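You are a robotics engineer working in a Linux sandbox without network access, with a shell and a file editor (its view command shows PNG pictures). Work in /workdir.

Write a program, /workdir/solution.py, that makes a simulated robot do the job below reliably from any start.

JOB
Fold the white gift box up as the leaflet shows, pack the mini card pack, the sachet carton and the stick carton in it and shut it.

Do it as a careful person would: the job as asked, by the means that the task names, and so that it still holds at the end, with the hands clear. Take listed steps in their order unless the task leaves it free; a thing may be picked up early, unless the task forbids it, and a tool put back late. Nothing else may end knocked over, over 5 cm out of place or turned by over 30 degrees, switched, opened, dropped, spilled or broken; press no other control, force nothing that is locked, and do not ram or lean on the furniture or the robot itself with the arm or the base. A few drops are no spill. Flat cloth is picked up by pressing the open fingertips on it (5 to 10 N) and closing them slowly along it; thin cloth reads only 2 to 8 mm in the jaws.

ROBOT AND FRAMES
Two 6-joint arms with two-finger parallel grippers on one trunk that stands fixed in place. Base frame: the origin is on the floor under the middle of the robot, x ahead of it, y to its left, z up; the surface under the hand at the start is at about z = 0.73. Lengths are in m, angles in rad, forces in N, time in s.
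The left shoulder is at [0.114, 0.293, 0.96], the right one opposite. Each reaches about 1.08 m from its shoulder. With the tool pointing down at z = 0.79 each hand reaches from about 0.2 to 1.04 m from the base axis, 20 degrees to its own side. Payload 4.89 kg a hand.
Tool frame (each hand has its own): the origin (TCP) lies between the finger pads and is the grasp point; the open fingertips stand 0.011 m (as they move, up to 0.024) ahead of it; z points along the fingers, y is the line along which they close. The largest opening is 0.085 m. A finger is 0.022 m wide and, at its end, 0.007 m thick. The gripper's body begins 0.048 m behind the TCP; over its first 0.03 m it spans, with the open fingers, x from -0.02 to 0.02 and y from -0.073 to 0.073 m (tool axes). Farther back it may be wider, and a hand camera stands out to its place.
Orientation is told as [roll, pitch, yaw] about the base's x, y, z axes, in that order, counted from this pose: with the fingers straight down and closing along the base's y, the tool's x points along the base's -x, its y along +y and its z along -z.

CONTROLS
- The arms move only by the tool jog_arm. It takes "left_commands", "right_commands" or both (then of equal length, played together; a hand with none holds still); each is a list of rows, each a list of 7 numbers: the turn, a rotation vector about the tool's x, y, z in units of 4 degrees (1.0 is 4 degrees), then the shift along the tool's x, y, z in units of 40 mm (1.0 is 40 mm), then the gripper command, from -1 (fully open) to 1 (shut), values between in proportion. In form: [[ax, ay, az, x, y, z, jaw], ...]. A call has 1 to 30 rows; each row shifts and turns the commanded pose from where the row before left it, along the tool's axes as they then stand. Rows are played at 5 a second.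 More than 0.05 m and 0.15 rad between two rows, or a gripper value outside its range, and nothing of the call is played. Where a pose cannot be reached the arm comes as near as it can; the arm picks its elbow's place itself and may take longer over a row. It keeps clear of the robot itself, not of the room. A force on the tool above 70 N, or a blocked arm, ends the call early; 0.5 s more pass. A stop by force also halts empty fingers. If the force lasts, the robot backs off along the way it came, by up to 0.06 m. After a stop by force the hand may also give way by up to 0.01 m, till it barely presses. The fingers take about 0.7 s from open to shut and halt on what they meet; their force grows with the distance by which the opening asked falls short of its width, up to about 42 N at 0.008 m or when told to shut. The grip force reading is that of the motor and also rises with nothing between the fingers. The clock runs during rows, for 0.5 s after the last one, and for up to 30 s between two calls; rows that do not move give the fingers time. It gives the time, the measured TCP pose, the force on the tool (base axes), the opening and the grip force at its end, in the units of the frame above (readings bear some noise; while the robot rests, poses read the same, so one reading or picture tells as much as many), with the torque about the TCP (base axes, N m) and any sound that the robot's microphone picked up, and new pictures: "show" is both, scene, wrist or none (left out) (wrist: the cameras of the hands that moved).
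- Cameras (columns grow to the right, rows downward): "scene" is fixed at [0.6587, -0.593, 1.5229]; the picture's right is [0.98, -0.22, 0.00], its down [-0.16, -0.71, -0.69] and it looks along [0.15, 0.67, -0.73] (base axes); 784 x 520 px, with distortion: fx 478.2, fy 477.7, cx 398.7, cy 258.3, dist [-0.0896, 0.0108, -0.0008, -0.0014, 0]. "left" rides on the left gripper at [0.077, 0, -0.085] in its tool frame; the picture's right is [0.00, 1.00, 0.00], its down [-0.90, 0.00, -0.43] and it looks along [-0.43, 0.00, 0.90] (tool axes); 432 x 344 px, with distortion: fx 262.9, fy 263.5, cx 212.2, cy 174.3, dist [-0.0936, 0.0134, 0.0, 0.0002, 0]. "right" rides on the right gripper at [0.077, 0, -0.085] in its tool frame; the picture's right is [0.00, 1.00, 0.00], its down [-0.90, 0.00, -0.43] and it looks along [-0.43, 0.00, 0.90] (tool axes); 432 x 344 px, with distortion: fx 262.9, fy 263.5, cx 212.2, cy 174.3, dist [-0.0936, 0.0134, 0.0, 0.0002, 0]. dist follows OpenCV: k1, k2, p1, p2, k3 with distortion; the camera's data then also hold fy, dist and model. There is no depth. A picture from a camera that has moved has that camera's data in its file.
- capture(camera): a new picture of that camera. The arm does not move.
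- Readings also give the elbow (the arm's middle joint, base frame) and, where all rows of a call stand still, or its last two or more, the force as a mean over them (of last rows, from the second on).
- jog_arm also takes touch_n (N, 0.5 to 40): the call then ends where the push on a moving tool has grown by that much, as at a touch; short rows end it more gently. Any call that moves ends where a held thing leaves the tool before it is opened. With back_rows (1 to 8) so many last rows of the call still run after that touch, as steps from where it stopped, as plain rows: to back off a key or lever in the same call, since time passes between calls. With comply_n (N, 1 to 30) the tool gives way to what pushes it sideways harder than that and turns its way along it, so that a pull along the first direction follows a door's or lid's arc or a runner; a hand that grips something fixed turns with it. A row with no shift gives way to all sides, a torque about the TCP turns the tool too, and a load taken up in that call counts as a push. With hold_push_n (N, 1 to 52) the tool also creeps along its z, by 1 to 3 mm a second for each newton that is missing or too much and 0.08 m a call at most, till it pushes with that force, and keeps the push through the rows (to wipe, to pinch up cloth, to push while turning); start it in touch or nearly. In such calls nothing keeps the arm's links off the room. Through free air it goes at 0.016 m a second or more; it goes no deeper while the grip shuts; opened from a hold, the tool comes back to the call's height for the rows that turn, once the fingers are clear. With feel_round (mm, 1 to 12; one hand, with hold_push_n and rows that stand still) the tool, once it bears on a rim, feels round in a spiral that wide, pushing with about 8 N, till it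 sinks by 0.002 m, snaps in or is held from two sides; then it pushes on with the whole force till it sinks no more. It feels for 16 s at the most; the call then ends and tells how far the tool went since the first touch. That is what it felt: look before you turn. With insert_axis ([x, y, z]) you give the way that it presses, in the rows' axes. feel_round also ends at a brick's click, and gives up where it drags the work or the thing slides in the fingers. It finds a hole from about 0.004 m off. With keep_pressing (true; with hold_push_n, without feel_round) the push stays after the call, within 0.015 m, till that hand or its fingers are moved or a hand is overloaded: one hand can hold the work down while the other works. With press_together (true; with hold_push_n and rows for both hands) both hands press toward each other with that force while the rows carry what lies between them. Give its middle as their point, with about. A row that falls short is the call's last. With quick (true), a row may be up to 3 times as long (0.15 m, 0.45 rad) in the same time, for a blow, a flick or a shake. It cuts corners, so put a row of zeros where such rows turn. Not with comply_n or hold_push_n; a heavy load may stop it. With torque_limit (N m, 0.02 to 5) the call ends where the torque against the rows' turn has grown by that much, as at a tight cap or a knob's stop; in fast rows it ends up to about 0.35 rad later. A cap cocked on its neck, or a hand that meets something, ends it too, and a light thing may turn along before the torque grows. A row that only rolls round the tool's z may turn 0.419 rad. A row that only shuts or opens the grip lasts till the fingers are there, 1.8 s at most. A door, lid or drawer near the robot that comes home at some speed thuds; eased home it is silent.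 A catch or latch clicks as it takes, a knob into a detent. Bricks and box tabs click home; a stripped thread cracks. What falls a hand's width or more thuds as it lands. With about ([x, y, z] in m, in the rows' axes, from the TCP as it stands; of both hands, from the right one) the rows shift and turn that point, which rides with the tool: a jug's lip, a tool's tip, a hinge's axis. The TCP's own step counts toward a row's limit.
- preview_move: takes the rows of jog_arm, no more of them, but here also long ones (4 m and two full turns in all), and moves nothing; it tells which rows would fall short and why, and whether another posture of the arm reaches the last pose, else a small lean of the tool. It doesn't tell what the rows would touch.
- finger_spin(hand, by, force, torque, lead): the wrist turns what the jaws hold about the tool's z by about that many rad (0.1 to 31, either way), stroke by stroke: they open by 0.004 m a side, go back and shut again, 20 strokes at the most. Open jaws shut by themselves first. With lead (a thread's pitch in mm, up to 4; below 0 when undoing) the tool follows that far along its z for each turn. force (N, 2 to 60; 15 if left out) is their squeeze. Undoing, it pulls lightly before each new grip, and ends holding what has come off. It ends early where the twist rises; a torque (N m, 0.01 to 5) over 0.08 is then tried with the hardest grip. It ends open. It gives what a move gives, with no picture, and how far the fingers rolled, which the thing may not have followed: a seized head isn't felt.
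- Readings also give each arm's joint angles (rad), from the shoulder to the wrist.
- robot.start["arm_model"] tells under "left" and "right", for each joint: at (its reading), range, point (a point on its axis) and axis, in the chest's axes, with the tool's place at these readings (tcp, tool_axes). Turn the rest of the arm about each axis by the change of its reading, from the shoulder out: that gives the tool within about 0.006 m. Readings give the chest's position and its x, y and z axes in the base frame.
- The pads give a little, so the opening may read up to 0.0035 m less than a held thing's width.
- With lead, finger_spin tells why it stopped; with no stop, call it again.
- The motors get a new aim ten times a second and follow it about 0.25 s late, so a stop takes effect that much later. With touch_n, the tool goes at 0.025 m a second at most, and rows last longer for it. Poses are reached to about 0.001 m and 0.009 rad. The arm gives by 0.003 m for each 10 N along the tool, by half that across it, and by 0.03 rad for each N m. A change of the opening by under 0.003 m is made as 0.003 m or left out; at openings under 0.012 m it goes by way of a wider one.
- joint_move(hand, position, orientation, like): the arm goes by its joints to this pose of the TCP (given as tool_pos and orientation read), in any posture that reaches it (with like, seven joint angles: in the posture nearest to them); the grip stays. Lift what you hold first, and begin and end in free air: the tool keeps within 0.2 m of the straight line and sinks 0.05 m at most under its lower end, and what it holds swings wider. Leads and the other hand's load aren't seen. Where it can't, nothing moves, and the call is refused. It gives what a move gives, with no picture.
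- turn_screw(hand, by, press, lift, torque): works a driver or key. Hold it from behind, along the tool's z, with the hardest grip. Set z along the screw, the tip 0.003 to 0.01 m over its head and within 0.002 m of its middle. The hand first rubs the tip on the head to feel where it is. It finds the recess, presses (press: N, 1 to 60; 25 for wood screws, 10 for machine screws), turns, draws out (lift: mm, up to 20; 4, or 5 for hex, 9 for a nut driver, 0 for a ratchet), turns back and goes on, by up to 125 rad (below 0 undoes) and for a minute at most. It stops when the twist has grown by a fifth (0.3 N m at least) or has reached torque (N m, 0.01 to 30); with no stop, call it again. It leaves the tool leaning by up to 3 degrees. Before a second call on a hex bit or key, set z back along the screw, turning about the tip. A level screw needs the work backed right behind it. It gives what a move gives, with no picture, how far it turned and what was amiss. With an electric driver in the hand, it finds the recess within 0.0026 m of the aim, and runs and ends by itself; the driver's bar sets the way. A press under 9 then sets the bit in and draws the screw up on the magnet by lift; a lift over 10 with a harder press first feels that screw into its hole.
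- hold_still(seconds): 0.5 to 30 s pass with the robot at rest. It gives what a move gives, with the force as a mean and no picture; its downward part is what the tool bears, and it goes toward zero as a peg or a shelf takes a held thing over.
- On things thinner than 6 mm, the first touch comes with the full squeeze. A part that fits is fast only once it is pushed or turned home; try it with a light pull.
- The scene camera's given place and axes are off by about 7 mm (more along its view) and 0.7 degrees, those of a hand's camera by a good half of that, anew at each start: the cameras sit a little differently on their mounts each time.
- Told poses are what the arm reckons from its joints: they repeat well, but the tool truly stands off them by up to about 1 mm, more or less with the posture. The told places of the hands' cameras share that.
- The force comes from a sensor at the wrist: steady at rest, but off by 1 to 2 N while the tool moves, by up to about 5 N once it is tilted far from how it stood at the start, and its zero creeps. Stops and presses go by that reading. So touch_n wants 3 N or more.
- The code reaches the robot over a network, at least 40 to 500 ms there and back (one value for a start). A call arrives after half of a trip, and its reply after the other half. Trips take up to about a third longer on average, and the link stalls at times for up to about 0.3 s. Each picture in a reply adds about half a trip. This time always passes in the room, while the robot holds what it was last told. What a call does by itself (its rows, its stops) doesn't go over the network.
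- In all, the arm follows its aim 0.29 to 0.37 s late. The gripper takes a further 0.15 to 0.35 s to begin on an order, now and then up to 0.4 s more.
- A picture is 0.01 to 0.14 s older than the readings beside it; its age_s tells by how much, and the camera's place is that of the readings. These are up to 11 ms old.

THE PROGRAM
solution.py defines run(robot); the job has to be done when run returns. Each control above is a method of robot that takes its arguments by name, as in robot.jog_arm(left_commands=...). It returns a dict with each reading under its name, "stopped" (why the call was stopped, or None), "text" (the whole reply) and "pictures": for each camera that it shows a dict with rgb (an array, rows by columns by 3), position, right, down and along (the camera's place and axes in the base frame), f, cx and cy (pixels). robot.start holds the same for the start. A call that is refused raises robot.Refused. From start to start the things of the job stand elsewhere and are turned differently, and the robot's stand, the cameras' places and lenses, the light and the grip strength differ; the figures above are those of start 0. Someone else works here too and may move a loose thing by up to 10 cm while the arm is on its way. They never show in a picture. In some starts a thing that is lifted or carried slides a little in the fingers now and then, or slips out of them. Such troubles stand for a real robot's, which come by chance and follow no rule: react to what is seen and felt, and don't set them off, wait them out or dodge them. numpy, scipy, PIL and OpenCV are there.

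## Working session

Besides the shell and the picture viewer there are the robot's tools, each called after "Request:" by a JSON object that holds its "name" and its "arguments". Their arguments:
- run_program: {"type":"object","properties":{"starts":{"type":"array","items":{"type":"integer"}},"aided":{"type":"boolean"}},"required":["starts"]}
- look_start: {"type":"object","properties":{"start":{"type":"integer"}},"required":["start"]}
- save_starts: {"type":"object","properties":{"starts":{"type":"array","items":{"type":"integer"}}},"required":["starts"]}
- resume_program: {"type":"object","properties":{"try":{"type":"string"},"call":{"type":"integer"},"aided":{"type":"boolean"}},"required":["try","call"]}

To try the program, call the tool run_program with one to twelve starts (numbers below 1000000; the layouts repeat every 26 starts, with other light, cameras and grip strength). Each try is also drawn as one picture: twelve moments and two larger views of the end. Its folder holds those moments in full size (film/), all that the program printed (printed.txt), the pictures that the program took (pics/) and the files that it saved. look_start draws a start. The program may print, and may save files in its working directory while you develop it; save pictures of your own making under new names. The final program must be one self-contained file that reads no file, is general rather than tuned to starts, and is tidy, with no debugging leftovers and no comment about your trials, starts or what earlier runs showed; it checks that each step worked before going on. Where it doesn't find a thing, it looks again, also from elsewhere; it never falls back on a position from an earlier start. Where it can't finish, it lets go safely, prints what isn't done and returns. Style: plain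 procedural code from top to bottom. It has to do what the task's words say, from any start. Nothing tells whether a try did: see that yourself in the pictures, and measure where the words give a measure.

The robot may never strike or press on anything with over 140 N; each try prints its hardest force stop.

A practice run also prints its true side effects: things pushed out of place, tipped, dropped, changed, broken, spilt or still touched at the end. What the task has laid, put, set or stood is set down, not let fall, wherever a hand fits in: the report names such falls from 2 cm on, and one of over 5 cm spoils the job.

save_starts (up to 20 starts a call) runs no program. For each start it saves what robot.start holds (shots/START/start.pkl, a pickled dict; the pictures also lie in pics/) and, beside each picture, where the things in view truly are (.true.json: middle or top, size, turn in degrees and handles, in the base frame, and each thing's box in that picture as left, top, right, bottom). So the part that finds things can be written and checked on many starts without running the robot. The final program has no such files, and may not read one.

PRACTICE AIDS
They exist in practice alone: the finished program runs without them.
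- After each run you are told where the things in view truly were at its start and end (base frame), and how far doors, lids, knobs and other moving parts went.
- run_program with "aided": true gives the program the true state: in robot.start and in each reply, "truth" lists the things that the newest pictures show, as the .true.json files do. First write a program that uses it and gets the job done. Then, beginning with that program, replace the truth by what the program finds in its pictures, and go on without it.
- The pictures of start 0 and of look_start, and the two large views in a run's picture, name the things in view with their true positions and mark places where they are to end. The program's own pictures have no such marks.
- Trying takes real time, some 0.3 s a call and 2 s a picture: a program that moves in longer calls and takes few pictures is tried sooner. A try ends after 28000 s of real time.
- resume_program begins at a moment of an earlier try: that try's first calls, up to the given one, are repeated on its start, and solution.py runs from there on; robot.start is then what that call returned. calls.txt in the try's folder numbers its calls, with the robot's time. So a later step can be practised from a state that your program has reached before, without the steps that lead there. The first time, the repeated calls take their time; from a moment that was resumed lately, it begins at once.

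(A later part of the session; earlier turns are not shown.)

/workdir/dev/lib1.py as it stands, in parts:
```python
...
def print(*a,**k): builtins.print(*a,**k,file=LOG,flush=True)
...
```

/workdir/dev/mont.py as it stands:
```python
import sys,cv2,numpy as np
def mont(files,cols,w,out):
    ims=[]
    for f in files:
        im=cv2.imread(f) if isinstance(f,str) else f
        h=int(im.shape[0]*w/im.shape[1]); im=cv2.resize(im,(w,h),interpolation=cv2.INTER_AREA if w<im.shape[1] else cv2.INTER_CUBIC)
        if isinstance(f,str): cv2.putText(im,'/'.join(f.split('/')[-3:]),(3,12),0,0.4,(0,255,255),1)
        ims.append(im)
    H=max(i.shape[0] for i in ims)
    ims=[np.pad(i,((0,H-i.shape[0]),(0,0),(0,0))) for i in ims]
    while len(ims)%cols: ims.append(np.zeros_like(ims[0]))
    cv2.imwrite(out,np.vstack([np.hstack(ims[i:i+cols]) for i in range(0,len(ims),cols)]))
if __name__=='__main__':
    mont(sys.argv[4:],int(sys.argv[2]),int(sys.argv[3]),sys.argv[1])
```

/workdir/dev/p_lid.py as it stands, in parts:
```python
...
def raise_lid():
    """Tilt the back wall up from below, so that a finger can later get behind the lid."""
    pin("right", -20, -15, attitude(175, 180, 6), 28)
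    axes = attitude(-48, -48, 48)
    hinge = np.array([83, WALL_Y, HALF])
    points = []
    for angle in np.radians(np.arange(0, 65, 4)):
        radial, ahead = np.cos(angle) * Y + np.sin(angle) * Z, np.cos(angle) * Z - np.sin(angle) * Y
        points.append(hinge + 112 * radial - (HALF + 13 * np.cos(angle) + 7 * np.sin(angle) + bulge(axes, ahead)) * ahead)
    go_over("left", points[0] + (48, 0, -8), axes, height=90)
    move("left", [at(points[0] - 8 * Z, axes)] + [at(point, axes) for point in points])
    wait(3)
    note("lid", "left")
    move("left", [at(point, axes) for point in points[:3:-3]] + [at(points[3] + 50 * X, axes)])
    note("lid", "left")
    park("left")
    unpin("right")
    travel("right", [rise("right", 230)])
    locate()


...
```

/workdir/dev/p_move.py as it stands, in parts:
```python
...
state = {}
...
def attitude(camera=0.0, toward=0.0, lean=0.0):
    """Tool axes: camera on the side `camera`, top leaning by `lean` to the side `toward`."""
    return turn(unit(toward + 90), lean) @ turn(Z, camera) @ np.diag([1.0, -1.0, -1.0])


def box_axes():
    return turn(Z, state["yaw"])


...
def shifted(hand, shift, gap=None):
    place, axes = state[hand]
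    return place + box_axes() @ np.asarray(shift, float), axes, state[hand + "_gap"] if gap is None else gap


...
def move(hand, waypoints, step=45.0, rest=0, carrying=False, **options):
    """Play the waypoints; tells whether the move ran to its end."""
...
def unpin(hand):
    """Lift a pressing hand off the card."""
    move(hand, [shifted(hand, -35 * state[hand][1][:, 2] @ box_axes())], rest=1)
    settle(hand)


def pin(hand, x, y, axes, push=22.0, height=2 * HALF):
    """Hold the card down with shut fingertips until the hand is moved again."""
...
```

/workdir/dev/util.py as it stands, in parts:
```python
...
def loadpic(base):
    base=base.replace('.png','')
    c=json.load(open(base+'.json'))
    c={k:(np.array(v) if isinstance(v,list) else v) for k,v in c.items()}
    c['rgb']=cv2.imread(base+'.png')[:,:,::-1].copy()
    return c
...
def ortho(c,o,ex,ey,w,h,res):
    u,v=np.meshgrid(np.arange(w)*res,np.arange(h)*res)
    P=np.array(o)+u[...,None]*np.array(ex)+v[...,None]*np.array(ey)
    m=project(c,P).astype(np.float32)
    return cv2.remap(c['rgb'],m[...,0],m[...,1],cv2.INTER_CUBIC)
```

Request:
{"name": "resume_program", "arguments": {"try": "035_start1", "call": 184, "aided": true}}

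```text
start 1: the program ran to its end; ended at 520 s after 34 calls; force stops 0; side effects: none; picture: runs/036_start1/film.png
truly, at the start (base frame, m): white gift box middle [0.554, -0.578, 0.731], turned 133.0 degrees; mini card pack middle [0.801, -0.339, 0.742], turned 2.0 degrees; white gift box inside top [0.553, -0.579, 0.733], turned 133.0 degrees; sachet carton middle [0.798, -0.259, 0.742], turned 1.0 degrees; stick carton middle [0.803, -0.406, 0.742], turned 3.0 degrees; white gift box back wall middle [0.473, -0.654, 0.731], turned to -0.0 degrees (shut 90.0, open 0.0); white gift box right back ear middle [0.386, -0.556, 0.731], turned to 0.0 degrees (shut 90.0, open 0.0); white gift box right side middle [0.464, -0.483, 0.731], turned to 0.0 degrees (shut 90.0, open 0.0); white gift box lid middle [0.397, -0.726, 0.731], turned to 0.0 degrees (shut 90.0, open 0.0); white gift box left back ear middle [0.565, -0.746, 0.731], turned to 0.0 degrees (shut 90.0, open 0.0); white gift box right lid wing middle [0.312, -0.641, 0.731], turned to 0.0 degrees (shut 90.0, open 0.0); white gift box left side middle [0.644, -0.673, 0.731], turned to 0.0 degrees (shut 90.0, open 0.0); white gift box front wall middle [0.635, -0.502, 0.731], turned to -0.0 degrees (shut 90.0, open 0.0); white gift box left lid wing middle [0.476, -0.815, 0.731], turned to 0.0 degrees (shut 90.0, open 0.0); white gift box right front ear middle [0.543, -0.409, 0.731], turned to -0.0 degrees (shut 90.0, open 0.0); white gift box wall top middle [0.658, -0.479, 0.731], turned to -0.0 degrees (shut 90.0, open 0.0)
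truly, at the end (base frame, m): white gift box middle [0.588, -0.396, 0.731], turned 141.0 degrees; mini card pack middle [0.801, -0.339, 0.742], turned 2.0 degrees; sachet carton middle [0.798, -0.259, 0.742], turned 1.0 degrees; stick carton middle [0.803, -0.406, 0.742], turned 3.0 degrees; white gift box right front ear middle [0.582, -0.29, 0.761], turned to 89.6 degrees (shut 90.0, open 0.0); white gift box wall top middle [0.638, -0.336, 0.79], turned to 85.2 degrees (shut 90.0, open 0.0); white gift box front wall middle [0.64, -0.333, 0.761], turned to 89.5 degrees (shut 90.0, open 0.0); white gift box inner wall middle [0.636, -0.338, 0.762], turned to 94.0 degrees (shut 90.0, open 0.0); white gift box lid flap middle [0.633, -0.342, 0.761], turned to 86.3 degrees (shut 90.0, open 0.0); white gift box right side middle [0.51, -0.332, 0.761], turned to 89.6 degrees (shut 90.0, open 0.0); white gift box right lid wing middle [0.513, -0.34, 0.765], turned to 96.5 degrees (shut 90.0, open 0.0); white gift box lid middle [0.584, -0.402, 0.787], turned to 93.5 degrees (shut 90.0, open 0.0); white gift box right back ear middle [0.483, -0.411, 0.761], turned to 89.5 degrees (shut 90.0, open 0.0); white gift box back wall middle [0.536, -0.46, 0.761], turned to 87.9 degrees (shut 90.0, open 0.0); white gift box left side middle [0.667, -0.461, 0.761], turned to 89.6 degrees (shut 90.0, open 0.0); gift tray middle [0.8, -0.327, 0.736], turned 2.0 degrees
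truly, parts that move: white gift box back wall turns from 90 (shut) to 0 (open) degrees: -0 at the start, -0.3 to 90.4 on the way, 87.9 at the end; white gift box right back ear turns from 90 (shut) to 0 (open) degrees: 0 at the start, 0 to 90 on the way, 89.5 at the end; white gift box right side turns from 90 (shut) to 0 (open) degrees: 0 at the start, 0 to 89.6 on the way, 89.6 at the end; white gift box lid turns from 90 (shut) to 0 (open) degrees: 0 at the start, 0 to 93.9 on the way, 93.5 at the end; white gift box left back ear turns from 90 (shut) to 0 (open) degrees: 0 at the start, 0 to 90 on the way, 89.5 at the end; white gift box right lid wing turns from 90 (shut) to 0 (open) degrees: 0 at the start, 0 to 163 on the way, 96.5 at the end; white gift box left side turns from 90 (shut) to 0 (open) degrees: 0 at the start, 0 to 90.1 on the way, 89.6 at the end; white gift box front wall turns from 90 (shut) to 0 (open) degrees: -0 at the start, -0 to 90.4 on the way, 89.5 at the end
```

```bash
cd /workdir; dev/last; sed -n 172,186p runs/035_start1/calls.txt
```

```text
== tuck_flap t466
fork r t471 [46.4 53.7 65.9] e [1.4 -1.1 2.] F [1. -2.1 -2.9] w70.7 rbe:90 bw:90 lf:79 l:61 rlw:96 wt:85 rs:89 fw:90 iw:94 lbe:90 llw:96
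flap l t474 [46.3 -74.1 89.] e [-0.4 -0.9 0.] F [-0.6 -2.2 1.3] w0.0 rbe:90 lf:110 bw:90 wt:85 rfe:90 l:62 rlw:96 iw:94 fw:90 rs:89 lbe:90
flap r t474 [46.6 54.1 65.] e [1.5 -0.8 1.2] F [1.2 -1.7 -4.5] w70.5 
tuck l t477 [45.9 -73.4 79.7] e [-0.8 -0.6 0.3] F [0.6 -1.6 1.] w0.0 rbe:90 lf:114 rfe:90 bw:89 wt:85 l:69 rlw:96 iw:94 fw:90 rs:89 lbe:90
tuck r t477 [46.2 52.6 61.8] e [1.2 -1.2 1.4] F [1. -1.4 -3.8] w70.5 
tuck l t480 [46.4 -75.3 73.9] e [-0.4 -0.8 0.] F [-0.2 -2. 0.6] w0.0 rbe:90 rfe:90 lf:112 bw:89 wt:85 l:72 rlw:96 iw:94 fw:90 rs:89 lbe:90
tuck r t480 [47. 52.7 60.] e [2. -0.6 1.8] F [0.2 -1.5 -3.7] w70.5 
tuck l t483 [46.2 -76.8 71.1] e [-0.6 -0.4 -0.2] F [0.1 -1.6 -0.3] w0.0 rbe:90 rfe:90 lf:111 wt:85 bw:90 l:73 rlw:96 iw:94 fw:90 rs:89 lbe:90
tuck r t483 [46.8 52.1 58.6] e [1.7 -0.8 2.8] F [1.6 -1.4 -0.8] w70.7 
tuck l t486 [46.2 -79.8 70.2] e [-0.5 -0.6 -0.5] F [-0.1 -1.6 -0.8] w0.0 rbe:90 rfe:90 lf:106 bw:89 wt:85 l:76 rlw:96 fw:90 iw:94 rs:89 lbe:90
tuck r t486 [46.6 51.7 56.3] e [1.6 -0.9 3.] F [1.1 -1.3 -0.5] w70.7 
off l t490 [86.2 -125.3 109.9] e [-0.6 -1.2 -0.8] F [-0.5 -0. 0.] w0.0 rbe:90 bw:89 l:78 rlw:96 rs:89 rfe:90 lbe:90 lf:96 wt:85 fw:90 iw:94
down r t492 [46.9 51. 50.5] e [1.8 -1.3 1.7] F [1.4 -2.1 -3.1] w70.7 rbe:90 bw:89 l:83 rlw:96 rs:89 rfe:90 lbe:90 wt:85 lf:95 fw:90 iw:94
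down r t494 [46.9 51. 45.5] e [1.8 -1. 1.7] F [1.5 -3.3 -3.1] w70.7 rbe:90 bw:88 l:88 rlw:96 rs:89 rfe:90 lbe:90 wt:85 lf:91 fw:90 iw:94
down r t496 [46.7 50.6 42.4] e [1.7 -1.6 2.9] F [1.4 -3.7 -2.7] w70.7 rbe:90 bw:89 l:92 rlw:96 rs:89 rfe:90 lbe:90 wt:85 lf:88 fw:90 iw:94
down r t498 [46.8 50.8 39.3] e [1.8 -1.6 3.] F [1. -3.4 -0.7] w71.3 rbe:90 bw:89 l:94 rlw:96 rs:90 rfe:90 lbe:90 wt:85 lf:86 fw:90 iw:94
free r t506 [46.8 58.3 52.2] e [1.7 -2.1 1.2] F [1.4 -2.9 -6.1] w70.5 rbe:90 bw:88 l:94 rlw:96 rs:90 rfe:90 lbe:90 wt:85 fw:90 iw:94 lf:86
free r t520 [46.6 60.8 198.4] e [0. 0. -0.1] F [0.1 0.1 0.] w70.5 rfe:90 wt:85 fw:90 iw:94 lf:86 rs:90 rlw:96 l:94 rbe:90 bw:88 lbe:90
172 436.2 s capture
173 443.3 s jog_arm
174 444.4 s jog_arm
175 445.7 s jog_arm
176 449.0 s jog_arm
177 450.7 s jog_arm
178 452.4 s jog_arm
179 457.4 s jog_arm
180 457.7 s capture
181 461.1 s jog_arm
182 461.4 s capture
183 464.1 s jog_arm
184 465.8 s jog_arm
185 466.1 s capture
186 467.6 s jog_arm
```

```bash
cd /workdir; ls runs/036_start1/pics | grep png | tr '\n' ' '; f=($(ls runs/036_start1/pics/*.png)); python dev/mont.py dev/m1.png 4 380 ${f[0]} ${f[1]} ${f[3]} ${f[5]} ${f[6]} ${f[8]} ${f[10]} ${f[12]}
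```

```text
241_right.png 243_left.png 246_left.png 249_left.png 252_left.png 255_left.png 257_left.png 259_right.png 261_right.png 264_right.png 266_right.png 269_right.png 272_right.png 
```

View /workdir/dev/m1.png

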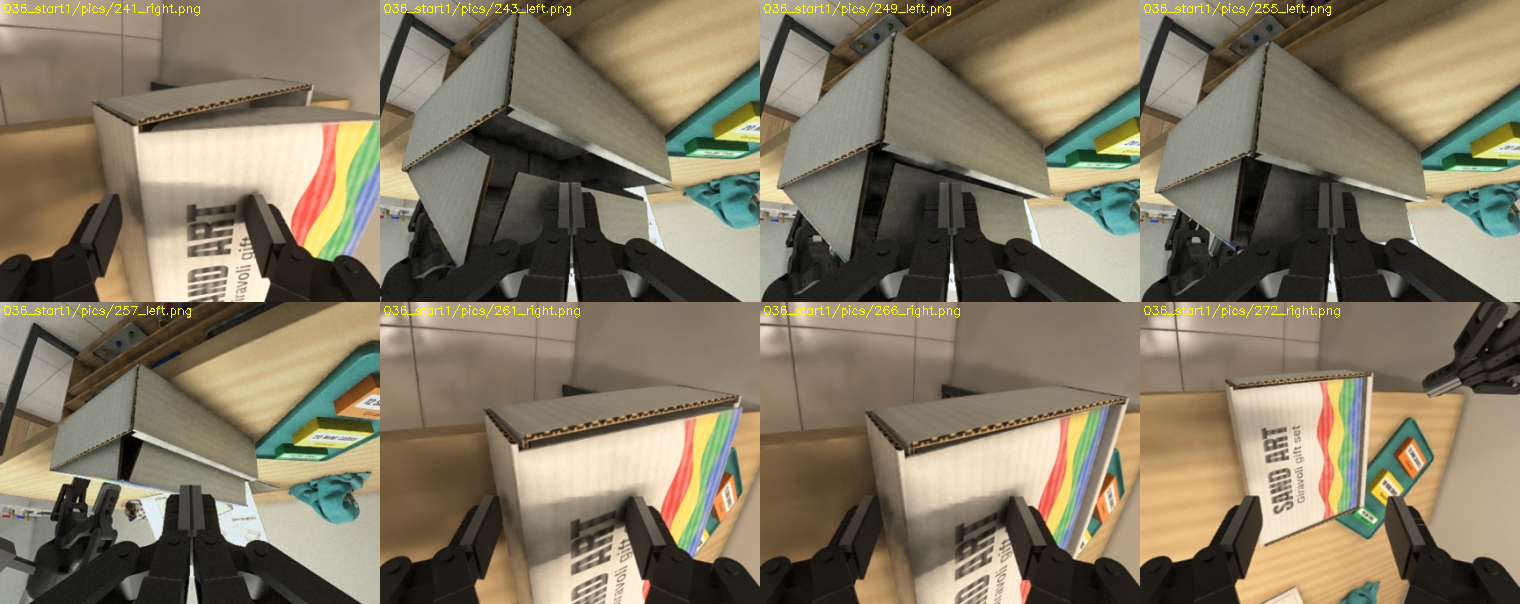

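```bash
cd /workdir; python - <<'E'
import pickle,glob
for s in ['fold_near_wing','raise_lid','tip_lid_over']:
    t,st=pickle.load(open(f'runs/035_start1/{s}.pkl','rb')); print(s,t,st['origin'],st['yaw'])
E
ls runs/036_start1/pics | head -5; python -c "
import json;d=json.load(open('/workdir/runs/036_start1/pics/241_right.json'));print(d.keys())"; cat shots/1/pics/000_scene.true.json | head -40
```

```text
fold_near_wing 404.5 [ 577.69925846 -392.36546195  730.        ] 135.04125827070894
raise_lid 435.9 [ 583. -399.  730.] 140.0
tip_lid_over 465.8 [ 583.25443495 -398.8620493   730.        ] 140.0
241_right.json
241_right.png
243_left.json
243_left.png
246_left.json
dict_keys(['position', 'right', 'down', 'along', 'f', 'cx', 'cy', 'fy', 'dist', 'model', 'age_s'])
{"time_s": 0.0, "things": [{"name": "white gift box", "centre": [0.554, -0.578, 0.731], "size": [0.203, 0.163, 0.003], "yaw": 133.0, "tilt": 0, "foot_top_z": [0.73, 0.733], "box": [370, 203, 477, 311]}, {"name": "mini card pack", "centre": [0.801, -0.339, 0.742], "size": [0.08, 0.052, 0.016], "yaw": 2.0, "tilt": 0, "foot_top_z": [0.734, 0.75], "box": [243, 292, 290, 330]}, {"name": "white gift box inside", "top": [0.553, -0.579, 0.733], "size": [0.176, 0.126], "yaw": 133.0}, {"name": "sachet carton", "centre": [0.798, -0.259, 0.742], "size": [0.085, 0.048, 0.016], "yaw": 1.0, "tilt": 0, "foot_top_z": [0.734, 0.75], "box": [223, 328, 274, 367]}, {"name": "stick carton", "centre": [0.803, -0.406, 0.742], "size": [0.075, 0.026, 0.016], "yaw": 3.0, "tilt": 0, "foot_top_z": [0.734, 0.75], "box": [261, 270, 299, 294]}, {"name": "white gift box back wall", "centre": [0.473, -0.654, 0.731], "moves": "turns", "axis": [-0.69, 0.73, 0.0], "pivot": [0.495, -0.634, 0.731], "now": -0.0, "shut_open": [90.0, 0.0], "box": [439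, 195, 502, 282]}, {"name": "white gift box right back ear", "centre": [0.386, -0.556, 0.731], "handles": [[0.373, -0.575, 0.731]], "moves": "turns", "axis": [-0.69, 0.73, 0.0], "pivot": [0.407, -0.536, 0.731], "now": 0.0, "shut_open": [90.0, 0.0], "box": [477, 274, 511, 306]}, {"name": "white gift box right side", "centre": [0.464, -0.483, 0.731], "moves": "turns", "axis": [0.73, 0.69, 0.0], "pivot": [0.484, -0.504, 0.731], "now": 0.0, "shut_open": [90.0, 0.0], "box": [406, 283, 488, 335]}, {"name": "white gift box lid", "centre": [0.397, -0.726, 0.731], "moves": "turns", "axis": [-0.69, 0.73, 0.0], "pivot": [0.452, -0.673, 0.731], "now": 0.0, "shut_open": [90.0, 0.0], "box": [463, 176, 564, 271]}, {"name": "white gift box left back ear", "centre": [0.565, -0.746, 0.731], "handles": [[0.541, -0.754, 0.731]], "moves": "turns", "axis": [-0.69, 0.73, 0.0], "pivot": [0.587, -0.727, 0.731], "now": 0.0, "shut_open": [90.0, 0.0], "box": [428, 179, 461, 203]}, {"name": "white gift box right lid wing", "centre": [0.312, -0.641, 0.731], "handles": [[0.288, -0.637, 0.731]], "moves": "turns", "axis": [0.73, 0.69, 0.0], "pivot": [0.33, -0.655, 0.731], "now": 0.0, "shut_open": [90.0, 0.0], "box": [504, 248, 565, 282]}, {"name": "white gift box left side", "centre": [0.644, -0.673, 0.731], "moves": "turns", "axis": [-0.73, -0.69, 0.0], "pivot": [0.624, -0.651, 0.731], "now": 0.0, "shut_open": [90.0, 0.0], "box": [361, 183, 437, 226]}, {"name": "white gift box front wall", "centre": [0.635, -0.502, 0.731], "moves": "turns", "axis": [0.69, -0.73, 0.0], "pivot": [0.613, -0.522, 0.731], "now": -0.0, "shut_open": [90.0, 0.0], "box": [344, 227, 405, 321]}, {"name": "white gift box left lid wing", "centre": [0.476, -0.815, 0.731], "handles": [[0.479, -0.839, 0.731]], "moves": "turns", "axis":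 [-0.73, -0.69, 0.0], "pivot": [0.463, -0.797, 0.731], "now": 0.0, "shut_open": [90.0, 0.0], "box": [464, 163, 520, 197]}, {"name": "white gift box right front ear", "centre": [0.543, -0.409, 0.731], "handles": [[0.562, -0.396, 0.731]], "moves": "turns", "axis": [0.69, -0.73, 0.0], "pivot": [0.521, -0.428, 0.731], "now": -0.0, "shut_open": [90.0, 0.0], "box": [379, 311, 417, 342]}, {"name": "white gift box wall top", "centre": [0.658, -0.479, 0.731], "moves": "turns", "axis": [0.69, -0.73, 0.0], "pivot": [0.656, -0.482, 0.731], "now": -0.0, "shut_open": [90.0, 0.0], "box": [343, 237, 377, 320]}]}
```

```bash
cd /workdir
python - <<'E'
s=open('dev/p_move.py').read()
s=s.replace('''    move(hand, [shifted(hand, -35 * state[hand][1][:, 2] @ box_axes())], rest=1)
''','''    move(hand, [shifted(hand, 12 * Z), shifted(hand, 12 * Z - 25 * state[hand][1][:, 2] @ box_axes())], step=12, rest=1)
''')
open('dev/p_move.py','w').write(s)
s=open('dev/p_lid.py').read()
s=s.replace('pin("right", -20, -15, attitude(175','pin("right", -20, 20, attitude(175')
open('dev/p_lid.py','w').write(s)
E
python dev/mont.py dev/m1.png 5 392 $(for i in $(seq 0 25); do echo shots/$i/pics/000_scene.png; done | head -25)
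```

```text
(no output)
```

View /workdir/dev/m1.png

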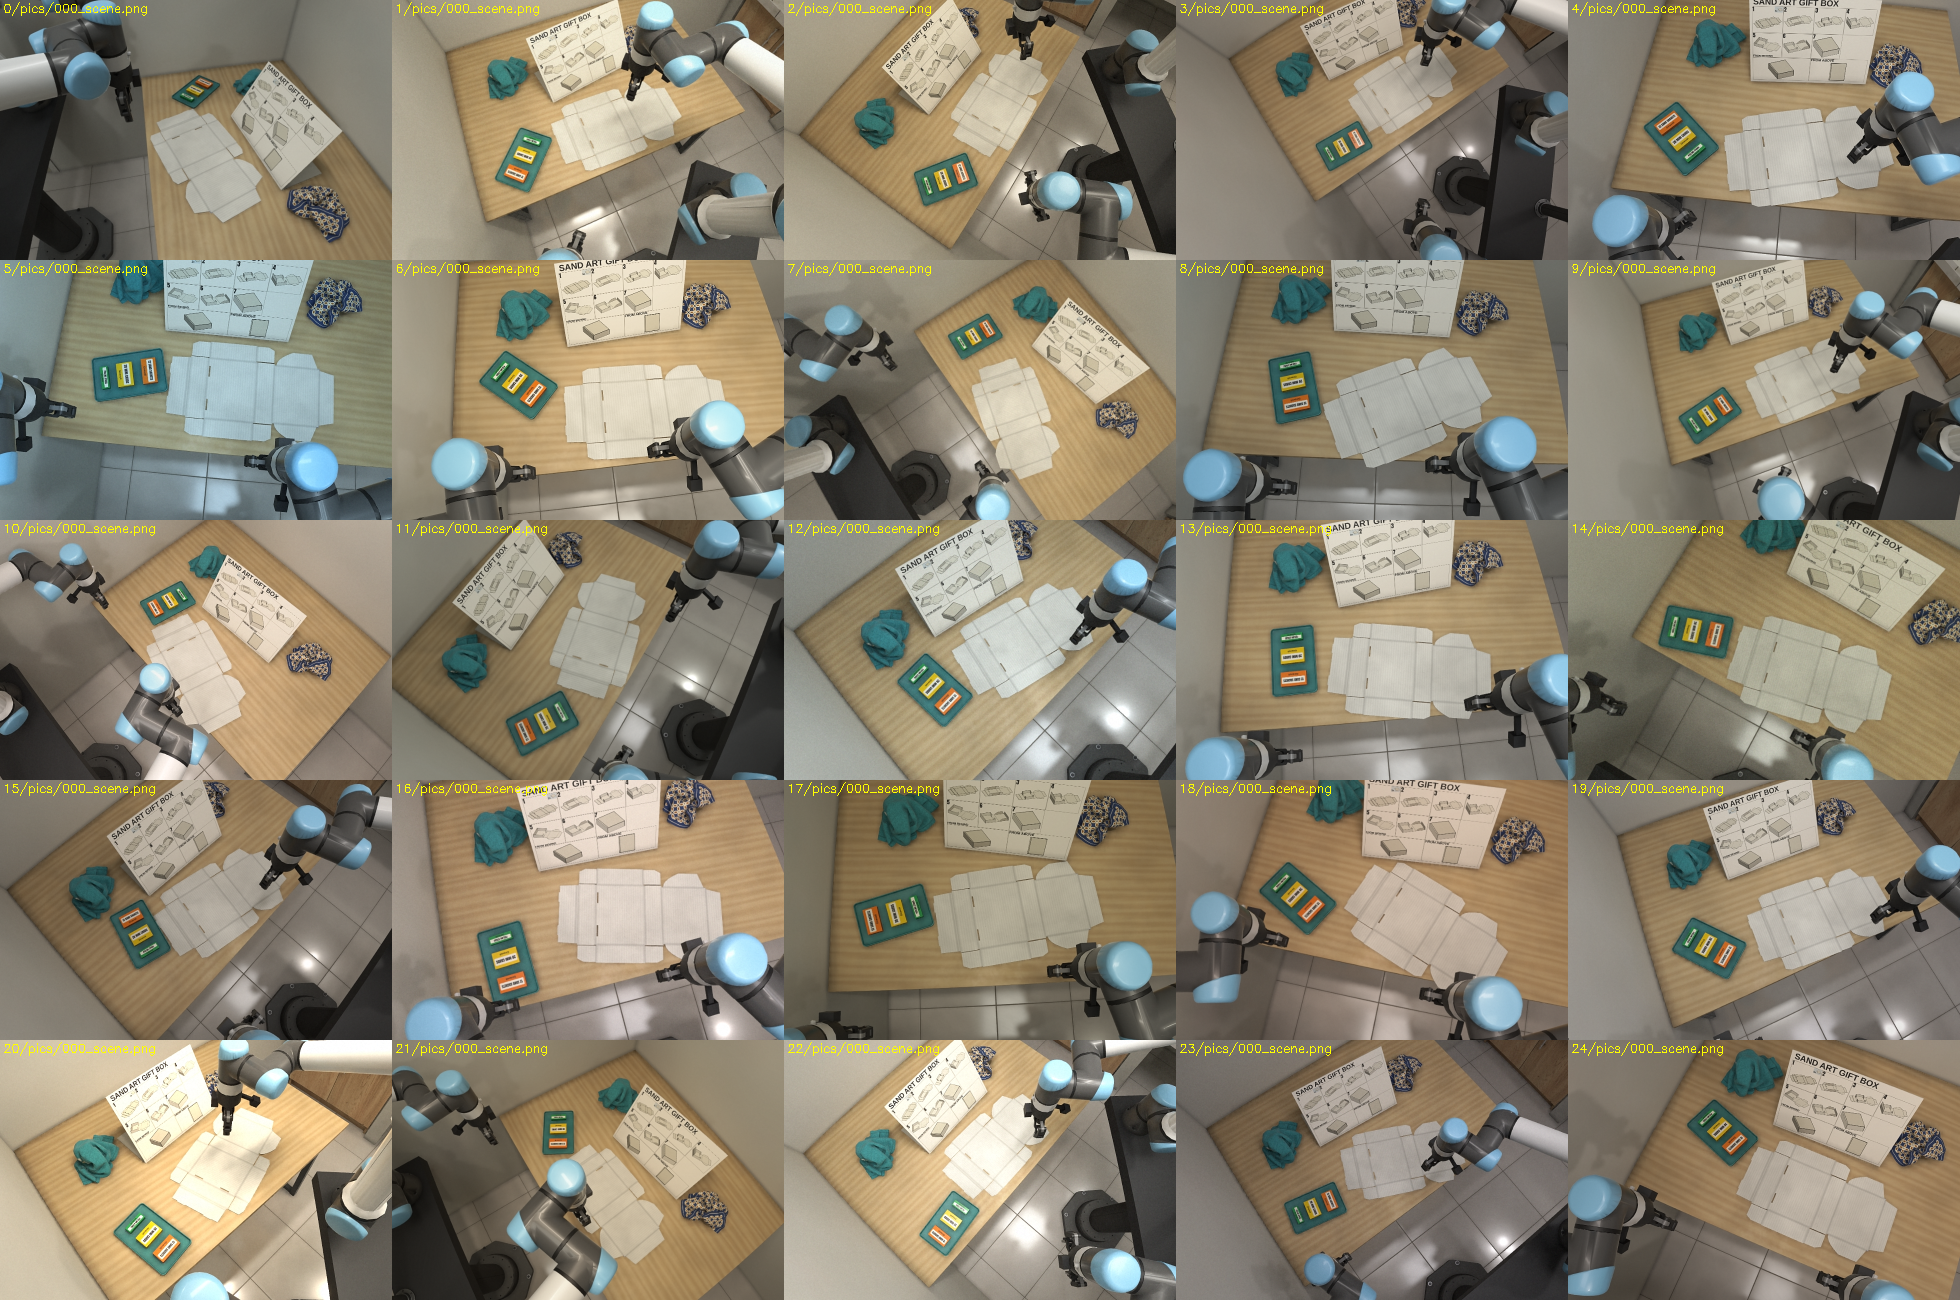

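```bash
cd /workdir; cat dev/kin.py; cat > dev/items.py <<'E'
import json,glob,numpy as np
B={'l':np.array([60,420.]),'r':np.array([60,-420.])}
for s in range(26):
    T={}
    for f in glob.glob(f'shots/{s}/pics/*.true.json'):
        for t in json.load(open(f))['things']: T[t['name']]=t
    b=T['white gift box']; o=f"{s} box {np.array(b['centre'][:2])*1000} {b['yaw']:.0f} |"
    for n in('mini card pack','sachet carton','stick carton'):
        t=T[n]; c=np.array(t['centre'][:2])*1000; h=min(B,key=lambda h:np.linalg.norm(c-B[h])); d=B[h]-c
        off=(np.degrees(np.arctan2(d[1],d[0]))-t['yaw']+90)%180-90
        o+=f" {n[:3]} {c[0]:.0f},{c[1]:.0f} y{t['yaw']:.0f} {h}{np.linalg.norm(d):.0f} off{off:.0f} |"
    print(o)
E
python dev/items.py
```

```text
import numpy as np
from scipy.spatial.transform import Rotation as Rot
LO=np.array([-2.967,-1.658,0.035,-1.152,-2.967,-3.054]); HI=np.array([2.967,1.955,2.862,4.765,2.967,3.054])
M=np.diag([1.,-1,1])
def Rz(a): c,s=np.cos(a),np.sin(a); return np.array([[c,-s,0],[s,c,0],[0,0,1.]])
def Ry(a): c,s=np.cos(a),np.sin(a); return np.array([[c,0,s],[0,1,0],[-s,0,c]])
def Rx(a): c,s=np.cos(a),np.sin(a); return np.array([[1.,0,0],[0,c,-s],[0,s,c]])
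B=np.array([0.06,-0.42,0.96])
def chain(q):
    "right arm"
    A=Rz(q[0]); y=A[:,1]
    el=B+A@Ry(q[1])@[0,0,0.425]; w1=el+A@Ry(q[1]+q[2])@[0,0,0.392]+0.007*y
    w2=w1+0.127*y; C=A@Ry(q[1]+q[2]-q[3]); w3=w2+0.1*C[:,0]
    R=C@Rx(np.pi/2-q[4])@Rz(-q[5])@np.diag([-1.,1,-1])
    return y,el,w1,w2,w3,R
def fk(h,q):
    *_,w3,R=chain(q); p=w3+0.242*R[:,2]
    return (p,R) if h=='right' else (M@p,M@R@M)
def ik(h,p,R,q0=None):
    "returns joints, elbow stretch (max .817)"
    if h=='left': p,R=M@p,M@R@M
    w3=p-0.242*R[:,2]; d=w3-B; rho=np.hypot(d[0],d[1])
    q1=np.arctan2(d[1],d[0])-np.arcsin(min(1,0.134/rho)); A=Rz(q1)
    z=A.T@R[:,2]; q5=np.arccos(np.clip(z[1],-1,1))
    pit=np.arctan2(-z[0],-z[2]); C=A@Ry(pit)
    T=(C@Rx(np.pi/2-q5)).T@R@np.diag([-1.,1,-1]); q6=-np.arctan2(T[1,0],T[0,0])
    w=A.T@(w3-0.1*C[:,0]-B); L=np.hypot(w[0],w[2])
    q3=np.arccos(np.clip((L*L-0.425**2-0.392**2)/(2*0.425*0.392),-1,1))
    q2=np.arctan2(w[0],w[2])-np.arctan2(0.392*np.sin(q3),0.425+0.392*np.cos(q3))
    q4=(q2+q3-pit+1.3)%(2*np.pi)-1.3
    q=np.array([q1,q2,q3,q4,q5,q6])
    if q0 is not None: q[5]=q0[5]+(q6-q0[5]+np.pi)%(2*np.pi)-np.pi
    return q,L
def caps(h,q,w=0.):
    y,el,w1,w2,w3,R=chain(q); x,yy,z=R.T; p=w3+0.242*z; a=(w3-w2)/0.1; s=0.025+w*0.33
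    c={'upper':(B+0.138*y,el+0.138*y,0.055),'elbow':(el+0.02*y,el+0.14*y,0.058),'fore':(el+0.007*y,w1,0.04),'w1':(w1-0.02*y,w1+0.12*y,0.04),
       'w2':(w2-0.01*a,w2+0.11*a,0.04),'w3':(w3-0.02*z,p-0.10*z,0.04),'cam':(p-0.10*z+0.04*x,p-0.10*z+0.085*x,0.022),'link':(p-0.06*z-s*yy,p-0.06*z+s*yy,0.02),'fing':(p-0.04*z,p+0.012*z,0.012+w*0.4)}
    return c if h=='right' else {k:(M@a,M@b,r) for k,(a,b,r) in c.items()}
T=np.linspace(0,1,9)[:,None]
def segd(a,b):
    P=a[0]+T*(a[1]-a[0]); d=b[1]-b[0]; t=np.clip((P-b[0])@d/(d@d),0,1)
    return np.linalg.norm(P-b[0]-t[:,None]*d,axis=1).min()-a[2]-b[2]
def clear(ql,qr,wl=0,wr=0):
    a,b=caps('left',ql,wl),caps('right',qr,wr)
    return min((segd(a[i],b[j]),i+'-'+j) for i in a for j in b)
def own(h,q,w=0):
    c=caps(h,q,w)
    return min((segd(c[i],c[j]),i+'-'+j) for i in('cam','link','w3') for j in('upper','fore'))
if __name__=='__main__':
    import pickle
    np.set_printoptions(precision=3,suppress=True)
    for s in(24,1):
        d=pickle.load(open(f'shots/{s}/start.pkl','rb'))
        for h in('left','right'):
            q=np.delete(d[h+'_joint angles'],2); p,R=fk(h,q)
            print(p-d[h+'_tool_pos'],R.round(2).tolist(),ik(h,p,R)[0]-q)
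0 box [771.  45.] -163 | min 840,388 y-49 l781 off47 | sac 900,441 y-50 l840 off51 | sti 790,344 y-48 l734 off42 |
1 box [ 554. -578.] 133 | min 801,-339 y2 r745 off4 | sac 798,-259 y1 r755 off11 | sti 803,-406 y3 r743 off-2 |
2 box [ 661. -377.] 136 | min 944,-113 y99 r936 off-80 | sac 865,-126 y98 r857 off-78 | sti 1010,-102 y100 r1002 off-81 |
3 box [ 695. -421.] 134 | min 890,-117 y130 r884 off70 | sac 829,-168 y129 r809 off69 | sti 941,-74 y131 r947 off70 |
4 box [ 686. -357.] 148 | min 950,-117 y-86 r940 off-75 | sac 1030,-112 y-87 r1018 off-75 | sti 883,-121 y-85 r876 off-75 |
5 box [778.  -5.] 180 | min 794,345 y-166 l738 off-20 | sac 814,267 y-167 l769 off-24 | sti 777,410 y-165 l717 off-16 |
6 box [748.  12.] 178 | min 887,376 y139 l828 off38 | sac 835,316 y138 l782 off34 | sti 931,427 y140 l871 off40 |
7 box [803.  65.] 163 | min 844,438 y-95 l784 off-84 | sac 924,431 y-96 l864 off-83 | sti 777,443 y-94 l717 off-84 |
8 box [782.  43.] -157 | min 863,374 y106 l804 off71 | sac 786,352 y105 l729 off70 | sti 928,391 y107 l868 off71 |
9 box [ 656. -390.] 139 | min 929,-84 y153 r932 off48 | sac 893,-155 y152 r874 off46 | sti 960,-24 y154 r983 off50 |
10 box [779.  53.] 165 | min 906,329 y78 l851 off-84 | sac 828,345 y77 l772 off-83 | sti 972,315 y79 l918 off-86 |
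11 box [754.  51.] -166 | min 754,411 y-29 l694 off28 | sac 793,481 y-30 l736 off35 | sti 722,352 y-28 l665 off22 |
12 box [806.  21.] 167 | min 891,336 y94 l835 off80 | sac 812,330 y93 l757 off80 | sti 958,341 y95 l901 off80 |
13 box [786.  74.] 170 | min 856,401 y92 l796 off87 | sac 776,398 y91 l716 off87 | sti 923,404 y93 l863 off86 |
14 box [734. 149.] -169 | min 688,512 y-163 l635 off-9 | sac 711,435 y-164 l651 off-15 | sti 669,576 y-162 l629 off-4 |
15 box [769.  62.] 168 | min 879,327 y-105 l824 off-81 | sac 956,305 y-106 l903 off-81 | sti 815,344 y-104 l759 off-82 |
16 box [779. 104.] 165 | min 727,496 y94 l671 off-87 | sac 647,491 y93 l591 off-86 | sti 794,500 y95 l738 off-89 |
17 box [796.  40.] -173 | min 813,372 y15 l755 off-19 | sac 792,449 y14 l733 off-12 | sti 831,307 y16 l779 off-24 |
18 box [812.  48.] 159 | min 806,445 y151 l746 off31 | sac 768,376 y150 l709 off26 | sti 839,504 y152 l784 off34 |
19 box [780.  64.] 176 | min 841,441 y130 l781 off52 | sac 779,390 y129 l720 off49 | sti 892,484 y131 l834 off53 |
20 box [ 515. -587.] 153 | min 755,-301 y55 r705 off-45 | sac 689,-255 y54 r650 off-39 | sti 810,-339 y56 r754 off-50 |
21 box [792.  -5.] -176 | min 787,353 y149 l730 off26 | sac 746,284 y148 l699 off21 | sti 821,410 y150 l761 off29 |
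22 box [ 756. -331.] 134 | min 932,-37 y-39 r952 off63 | sac 983,25 y-40 l1004 off17 | sti 890,-88 y-38 r894 off60 |
23 box [801.  -4.] 156 | min 818,390 y169 l759 off9 | sac 802,311 y168 l750 off4 | sti 831,455 y170 l772 off13 |
24 box [792. 102.] 179 | min 895,460 y160 l836 off23 | sac 867,385 y159 l808 off19 | sti 919,523 y161 l865 off26 |
25 box [771.  -3.] -176 | min 832,352 y89 l775 off86 | sac 752,354 y88 l695 off87 | sti 899,350 y90 l842 off85 |
```

```bash
cd /workdir; python - <<'E'
import pickle,numpy as np
from scipy.spatial.transform import Rotation as R
np.set_printoptions(precision=3,suppress=True,linewidth=200)
for s in (0,1,5,12,20,24):
    d=pickle.load(open(f'shots/{s}/start.pkl','rb'))
    if s==0: print(d.keys(), d['pictures']['left'].keys())
    for h in('left','right'):
        p=d['pictures'][h]; A=R.from_euler('xyz',d[h+'_orientation']).as_matrix()@np.diag([-1.,1,-1])
        print(s,h,(np.array(p['position'])-d[h+'_tool_pos'])@A,np.array(p['along'])@A,p['f'],p['cx'],p['cy'],p['rgb'].shape,np.array(d[h+'_tool_pos']))
    print(d['chest position'] if 'chest position' in d else [ (k,d[k]) for k in d if 'chest' in k], np.array(d['arm_model']['right']['joints'][0]['point']) if 'joints' in d['arm_model']['right'] else list(d['arm_model']['right']))
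E
python dev/mont.py dev/m1.png 5 380 $(for i in 0 1 5 14 20; do echo shots/$i/pics/000_right.png; done) $(for i in 0 6 5 14 16; do echo shots/$i/pics/000_left.png; done)
```

```text
dict_keys(['stopped', 'text', 'time', 'left_tool_pos', 'left_orientation', 'left_force', 'left_torque', 'left_grip_width', 'left_grip_force', 'left_joint angles', 'left_elbow', 'right_tool_pos', 'right_orientation', 'right_force', 'right_torque', 'right_grip_width', 'right_grip_force', 'right_joint angles', 'right_elbow', 'chest position', 'chest axes', 'pictures', 'arm_model']) dict_keys(['position', 'right', 'down', 'along', 'f', 'cx', 'cy', 'fy', 'dist', 'model', 'age_s', 'rgb'])
0 left [ 0.078  0.    -0.085] [-0.429 -0.001  0.903] 262.9 212.2 174.3 (344, 432, 3) [0.443 0.438 1.004]
0 right [ 0.077  0.001 -0.085] [-0.43  -0.002  0.903] 262.9 212.2 174.3 (344, 432, 3) [ 0.56  -0.028  1.046]
[-0.0, -0.0002, 0.9599] ['at', 'range', 'point', 'axis', 'slides', 'tcp', 'tool_axes']
1 left [ 0.077  0.001 -0.086] [-0.43   0.     0.903] 262.9 212.2 174.3 (344, 432, 3) [ 0.468 -0.076  1.055]
1 right [ 0.077 -0.001 -0.085] [-0.43  -0.001  0.903] 262.9 212.2 174.3 (344, 432, 3) [ 0.476 -0.614  1.037]
[-0.0, -0.0, 0.9599] ['at', 'range', 'point', 'axis', 'slides', 'tcp', 'tool_axes']
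5 left [ 0.076  0.001 -0.086] [-0.431  0.     0.902] 262.9 212.2 174.3 (344, 432, 3) [0.621 0.435 1.023]
5 right [ 0.077 -0.001 -0.085] [-0.432  0.     0.902] 262.9 212.2 174.3 (344, 432, 3) [ 0.552 -0.098  0.982]
[-0.0001, 0.0001, 0.96] ['at', 'range', 'point', 'axis', 'slides', 'tcp', 'tool_axes']
12 left [ 0.076 -0.001 -0.086] [-0.43  -0.003  0.903] 262.9 212.2 174.3 (344, 432, 3) [0.493 0.419 0.979]
12 right [ 0.078  0.    -0.085] [-0.429 -0.001  0.903] 262.9 212.2 174.3 (344, 432, 3) [ 0.641 -0.089  0.965]
[-0.0, 0.0001, 0.96] ['at', 'range', 'point', 'axis', 'slides', 'tcp', 'tool_axes']
20 left [ 0.077 -0.001 -0.085] [-0.431 -0.     0.902] 262.9 212.2 174.3 (344, 432, 3) [ 0.56  -0.021  1.011]
20 right [ 0.077  0.    -0.085] [-0.432  0.     0.902] 262.9 212.2 174.3 (344, 432, 3) [ 0.509 -0.626  0.964]
[0.0002, 0.0001, 0.9602] ['at', 'range', 'point', 'axis', 'slides', 'tcp', 'tool_axes']
24 left [ 0.076 -0.    -0.086] [-0.43  -0.001  0.903] 262.9 212.2 174.3 (344, 432, 3) [0.53  0.419 1.035]
24 right [ 0.078  0.    -0.085] [-0.43  -0.002  0.903] 262.9 212.2 174.3 (344, 432, 3) [ 0.556 -0.071  1.051]
[0.0, 0.0001, 0.9599] ['at', 'range', 'point', 'axis', 'slides', 'tcp', 'tool_axes']
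```

View /workdir/dev/m1.png

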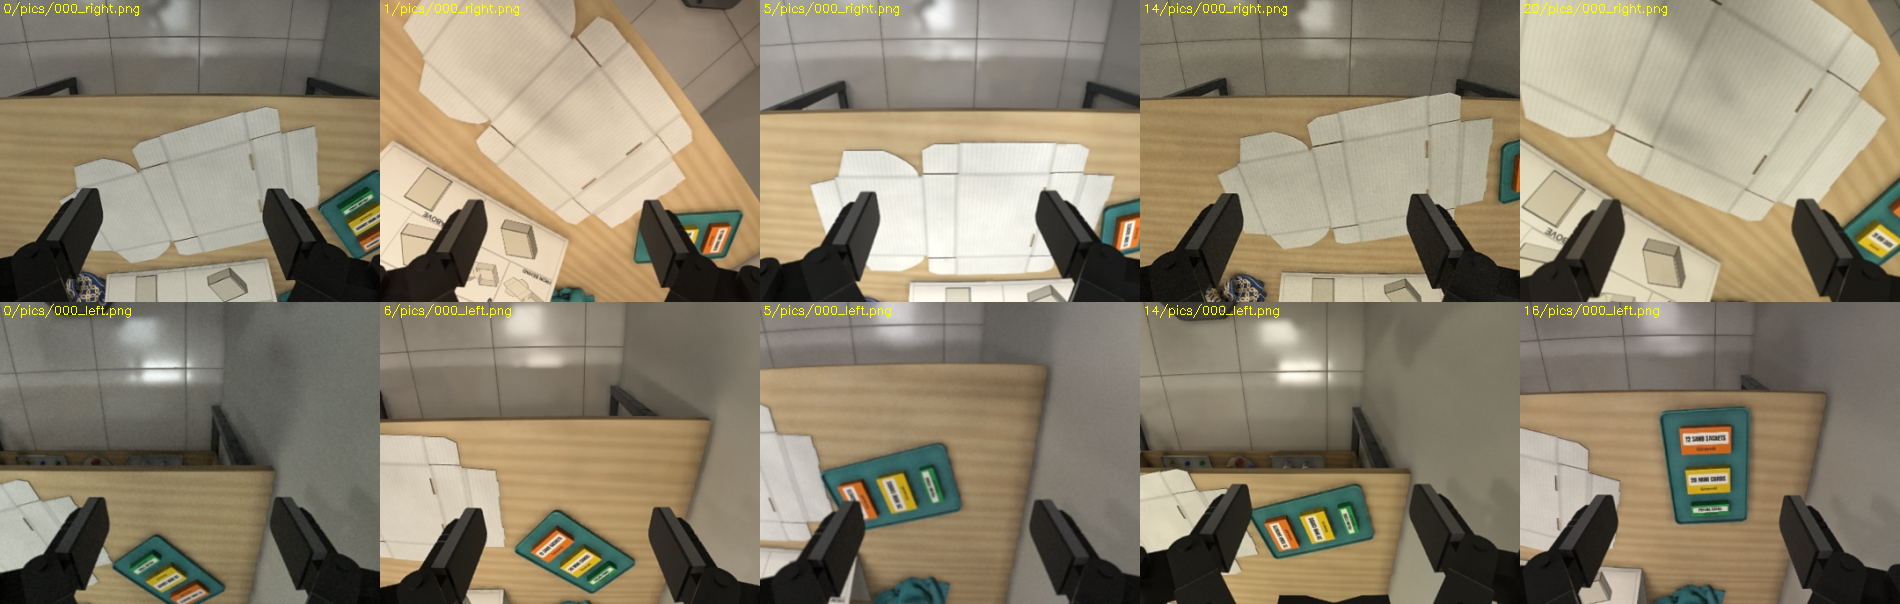

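```bash
cd /workdir; python - <<'E'
import sys,json; sys.path.insert(0,'dev')
from util import *
c=loadpic('shots/1/pics/000_right'); a=np.radians(133)
ex=np.array([np.cos(a),np.sin(a),0]); ey=np.array([-np.sin(a),np.cos(a),0])
o=np.array([.554,-.578,.733])-0.18*ex-0.22*ey
im=ortho(c,o,ey,ex,1450,900,0.0004)[:,:,::-1].copy()
for y in range(-200,360,20):
    u=int((y+220)/0.4); cv2.line(im,(u,0),(u,12),(0,0,255),1); cv2.putText(im,str(y),(u-12,25),0,0.35,(0,0,255),1)
for x in range(-160,180,20):
    v=int((x+180)/0.4); cv2.line(im,(0,v),(12,v),(0,0,255),1); cv2.putText(im,str(x),(14,v+4),0,0.35,(0,0,255),1)
cv2.imwrite('dev/m1.png',im)
E
```

```text
(no output)
```

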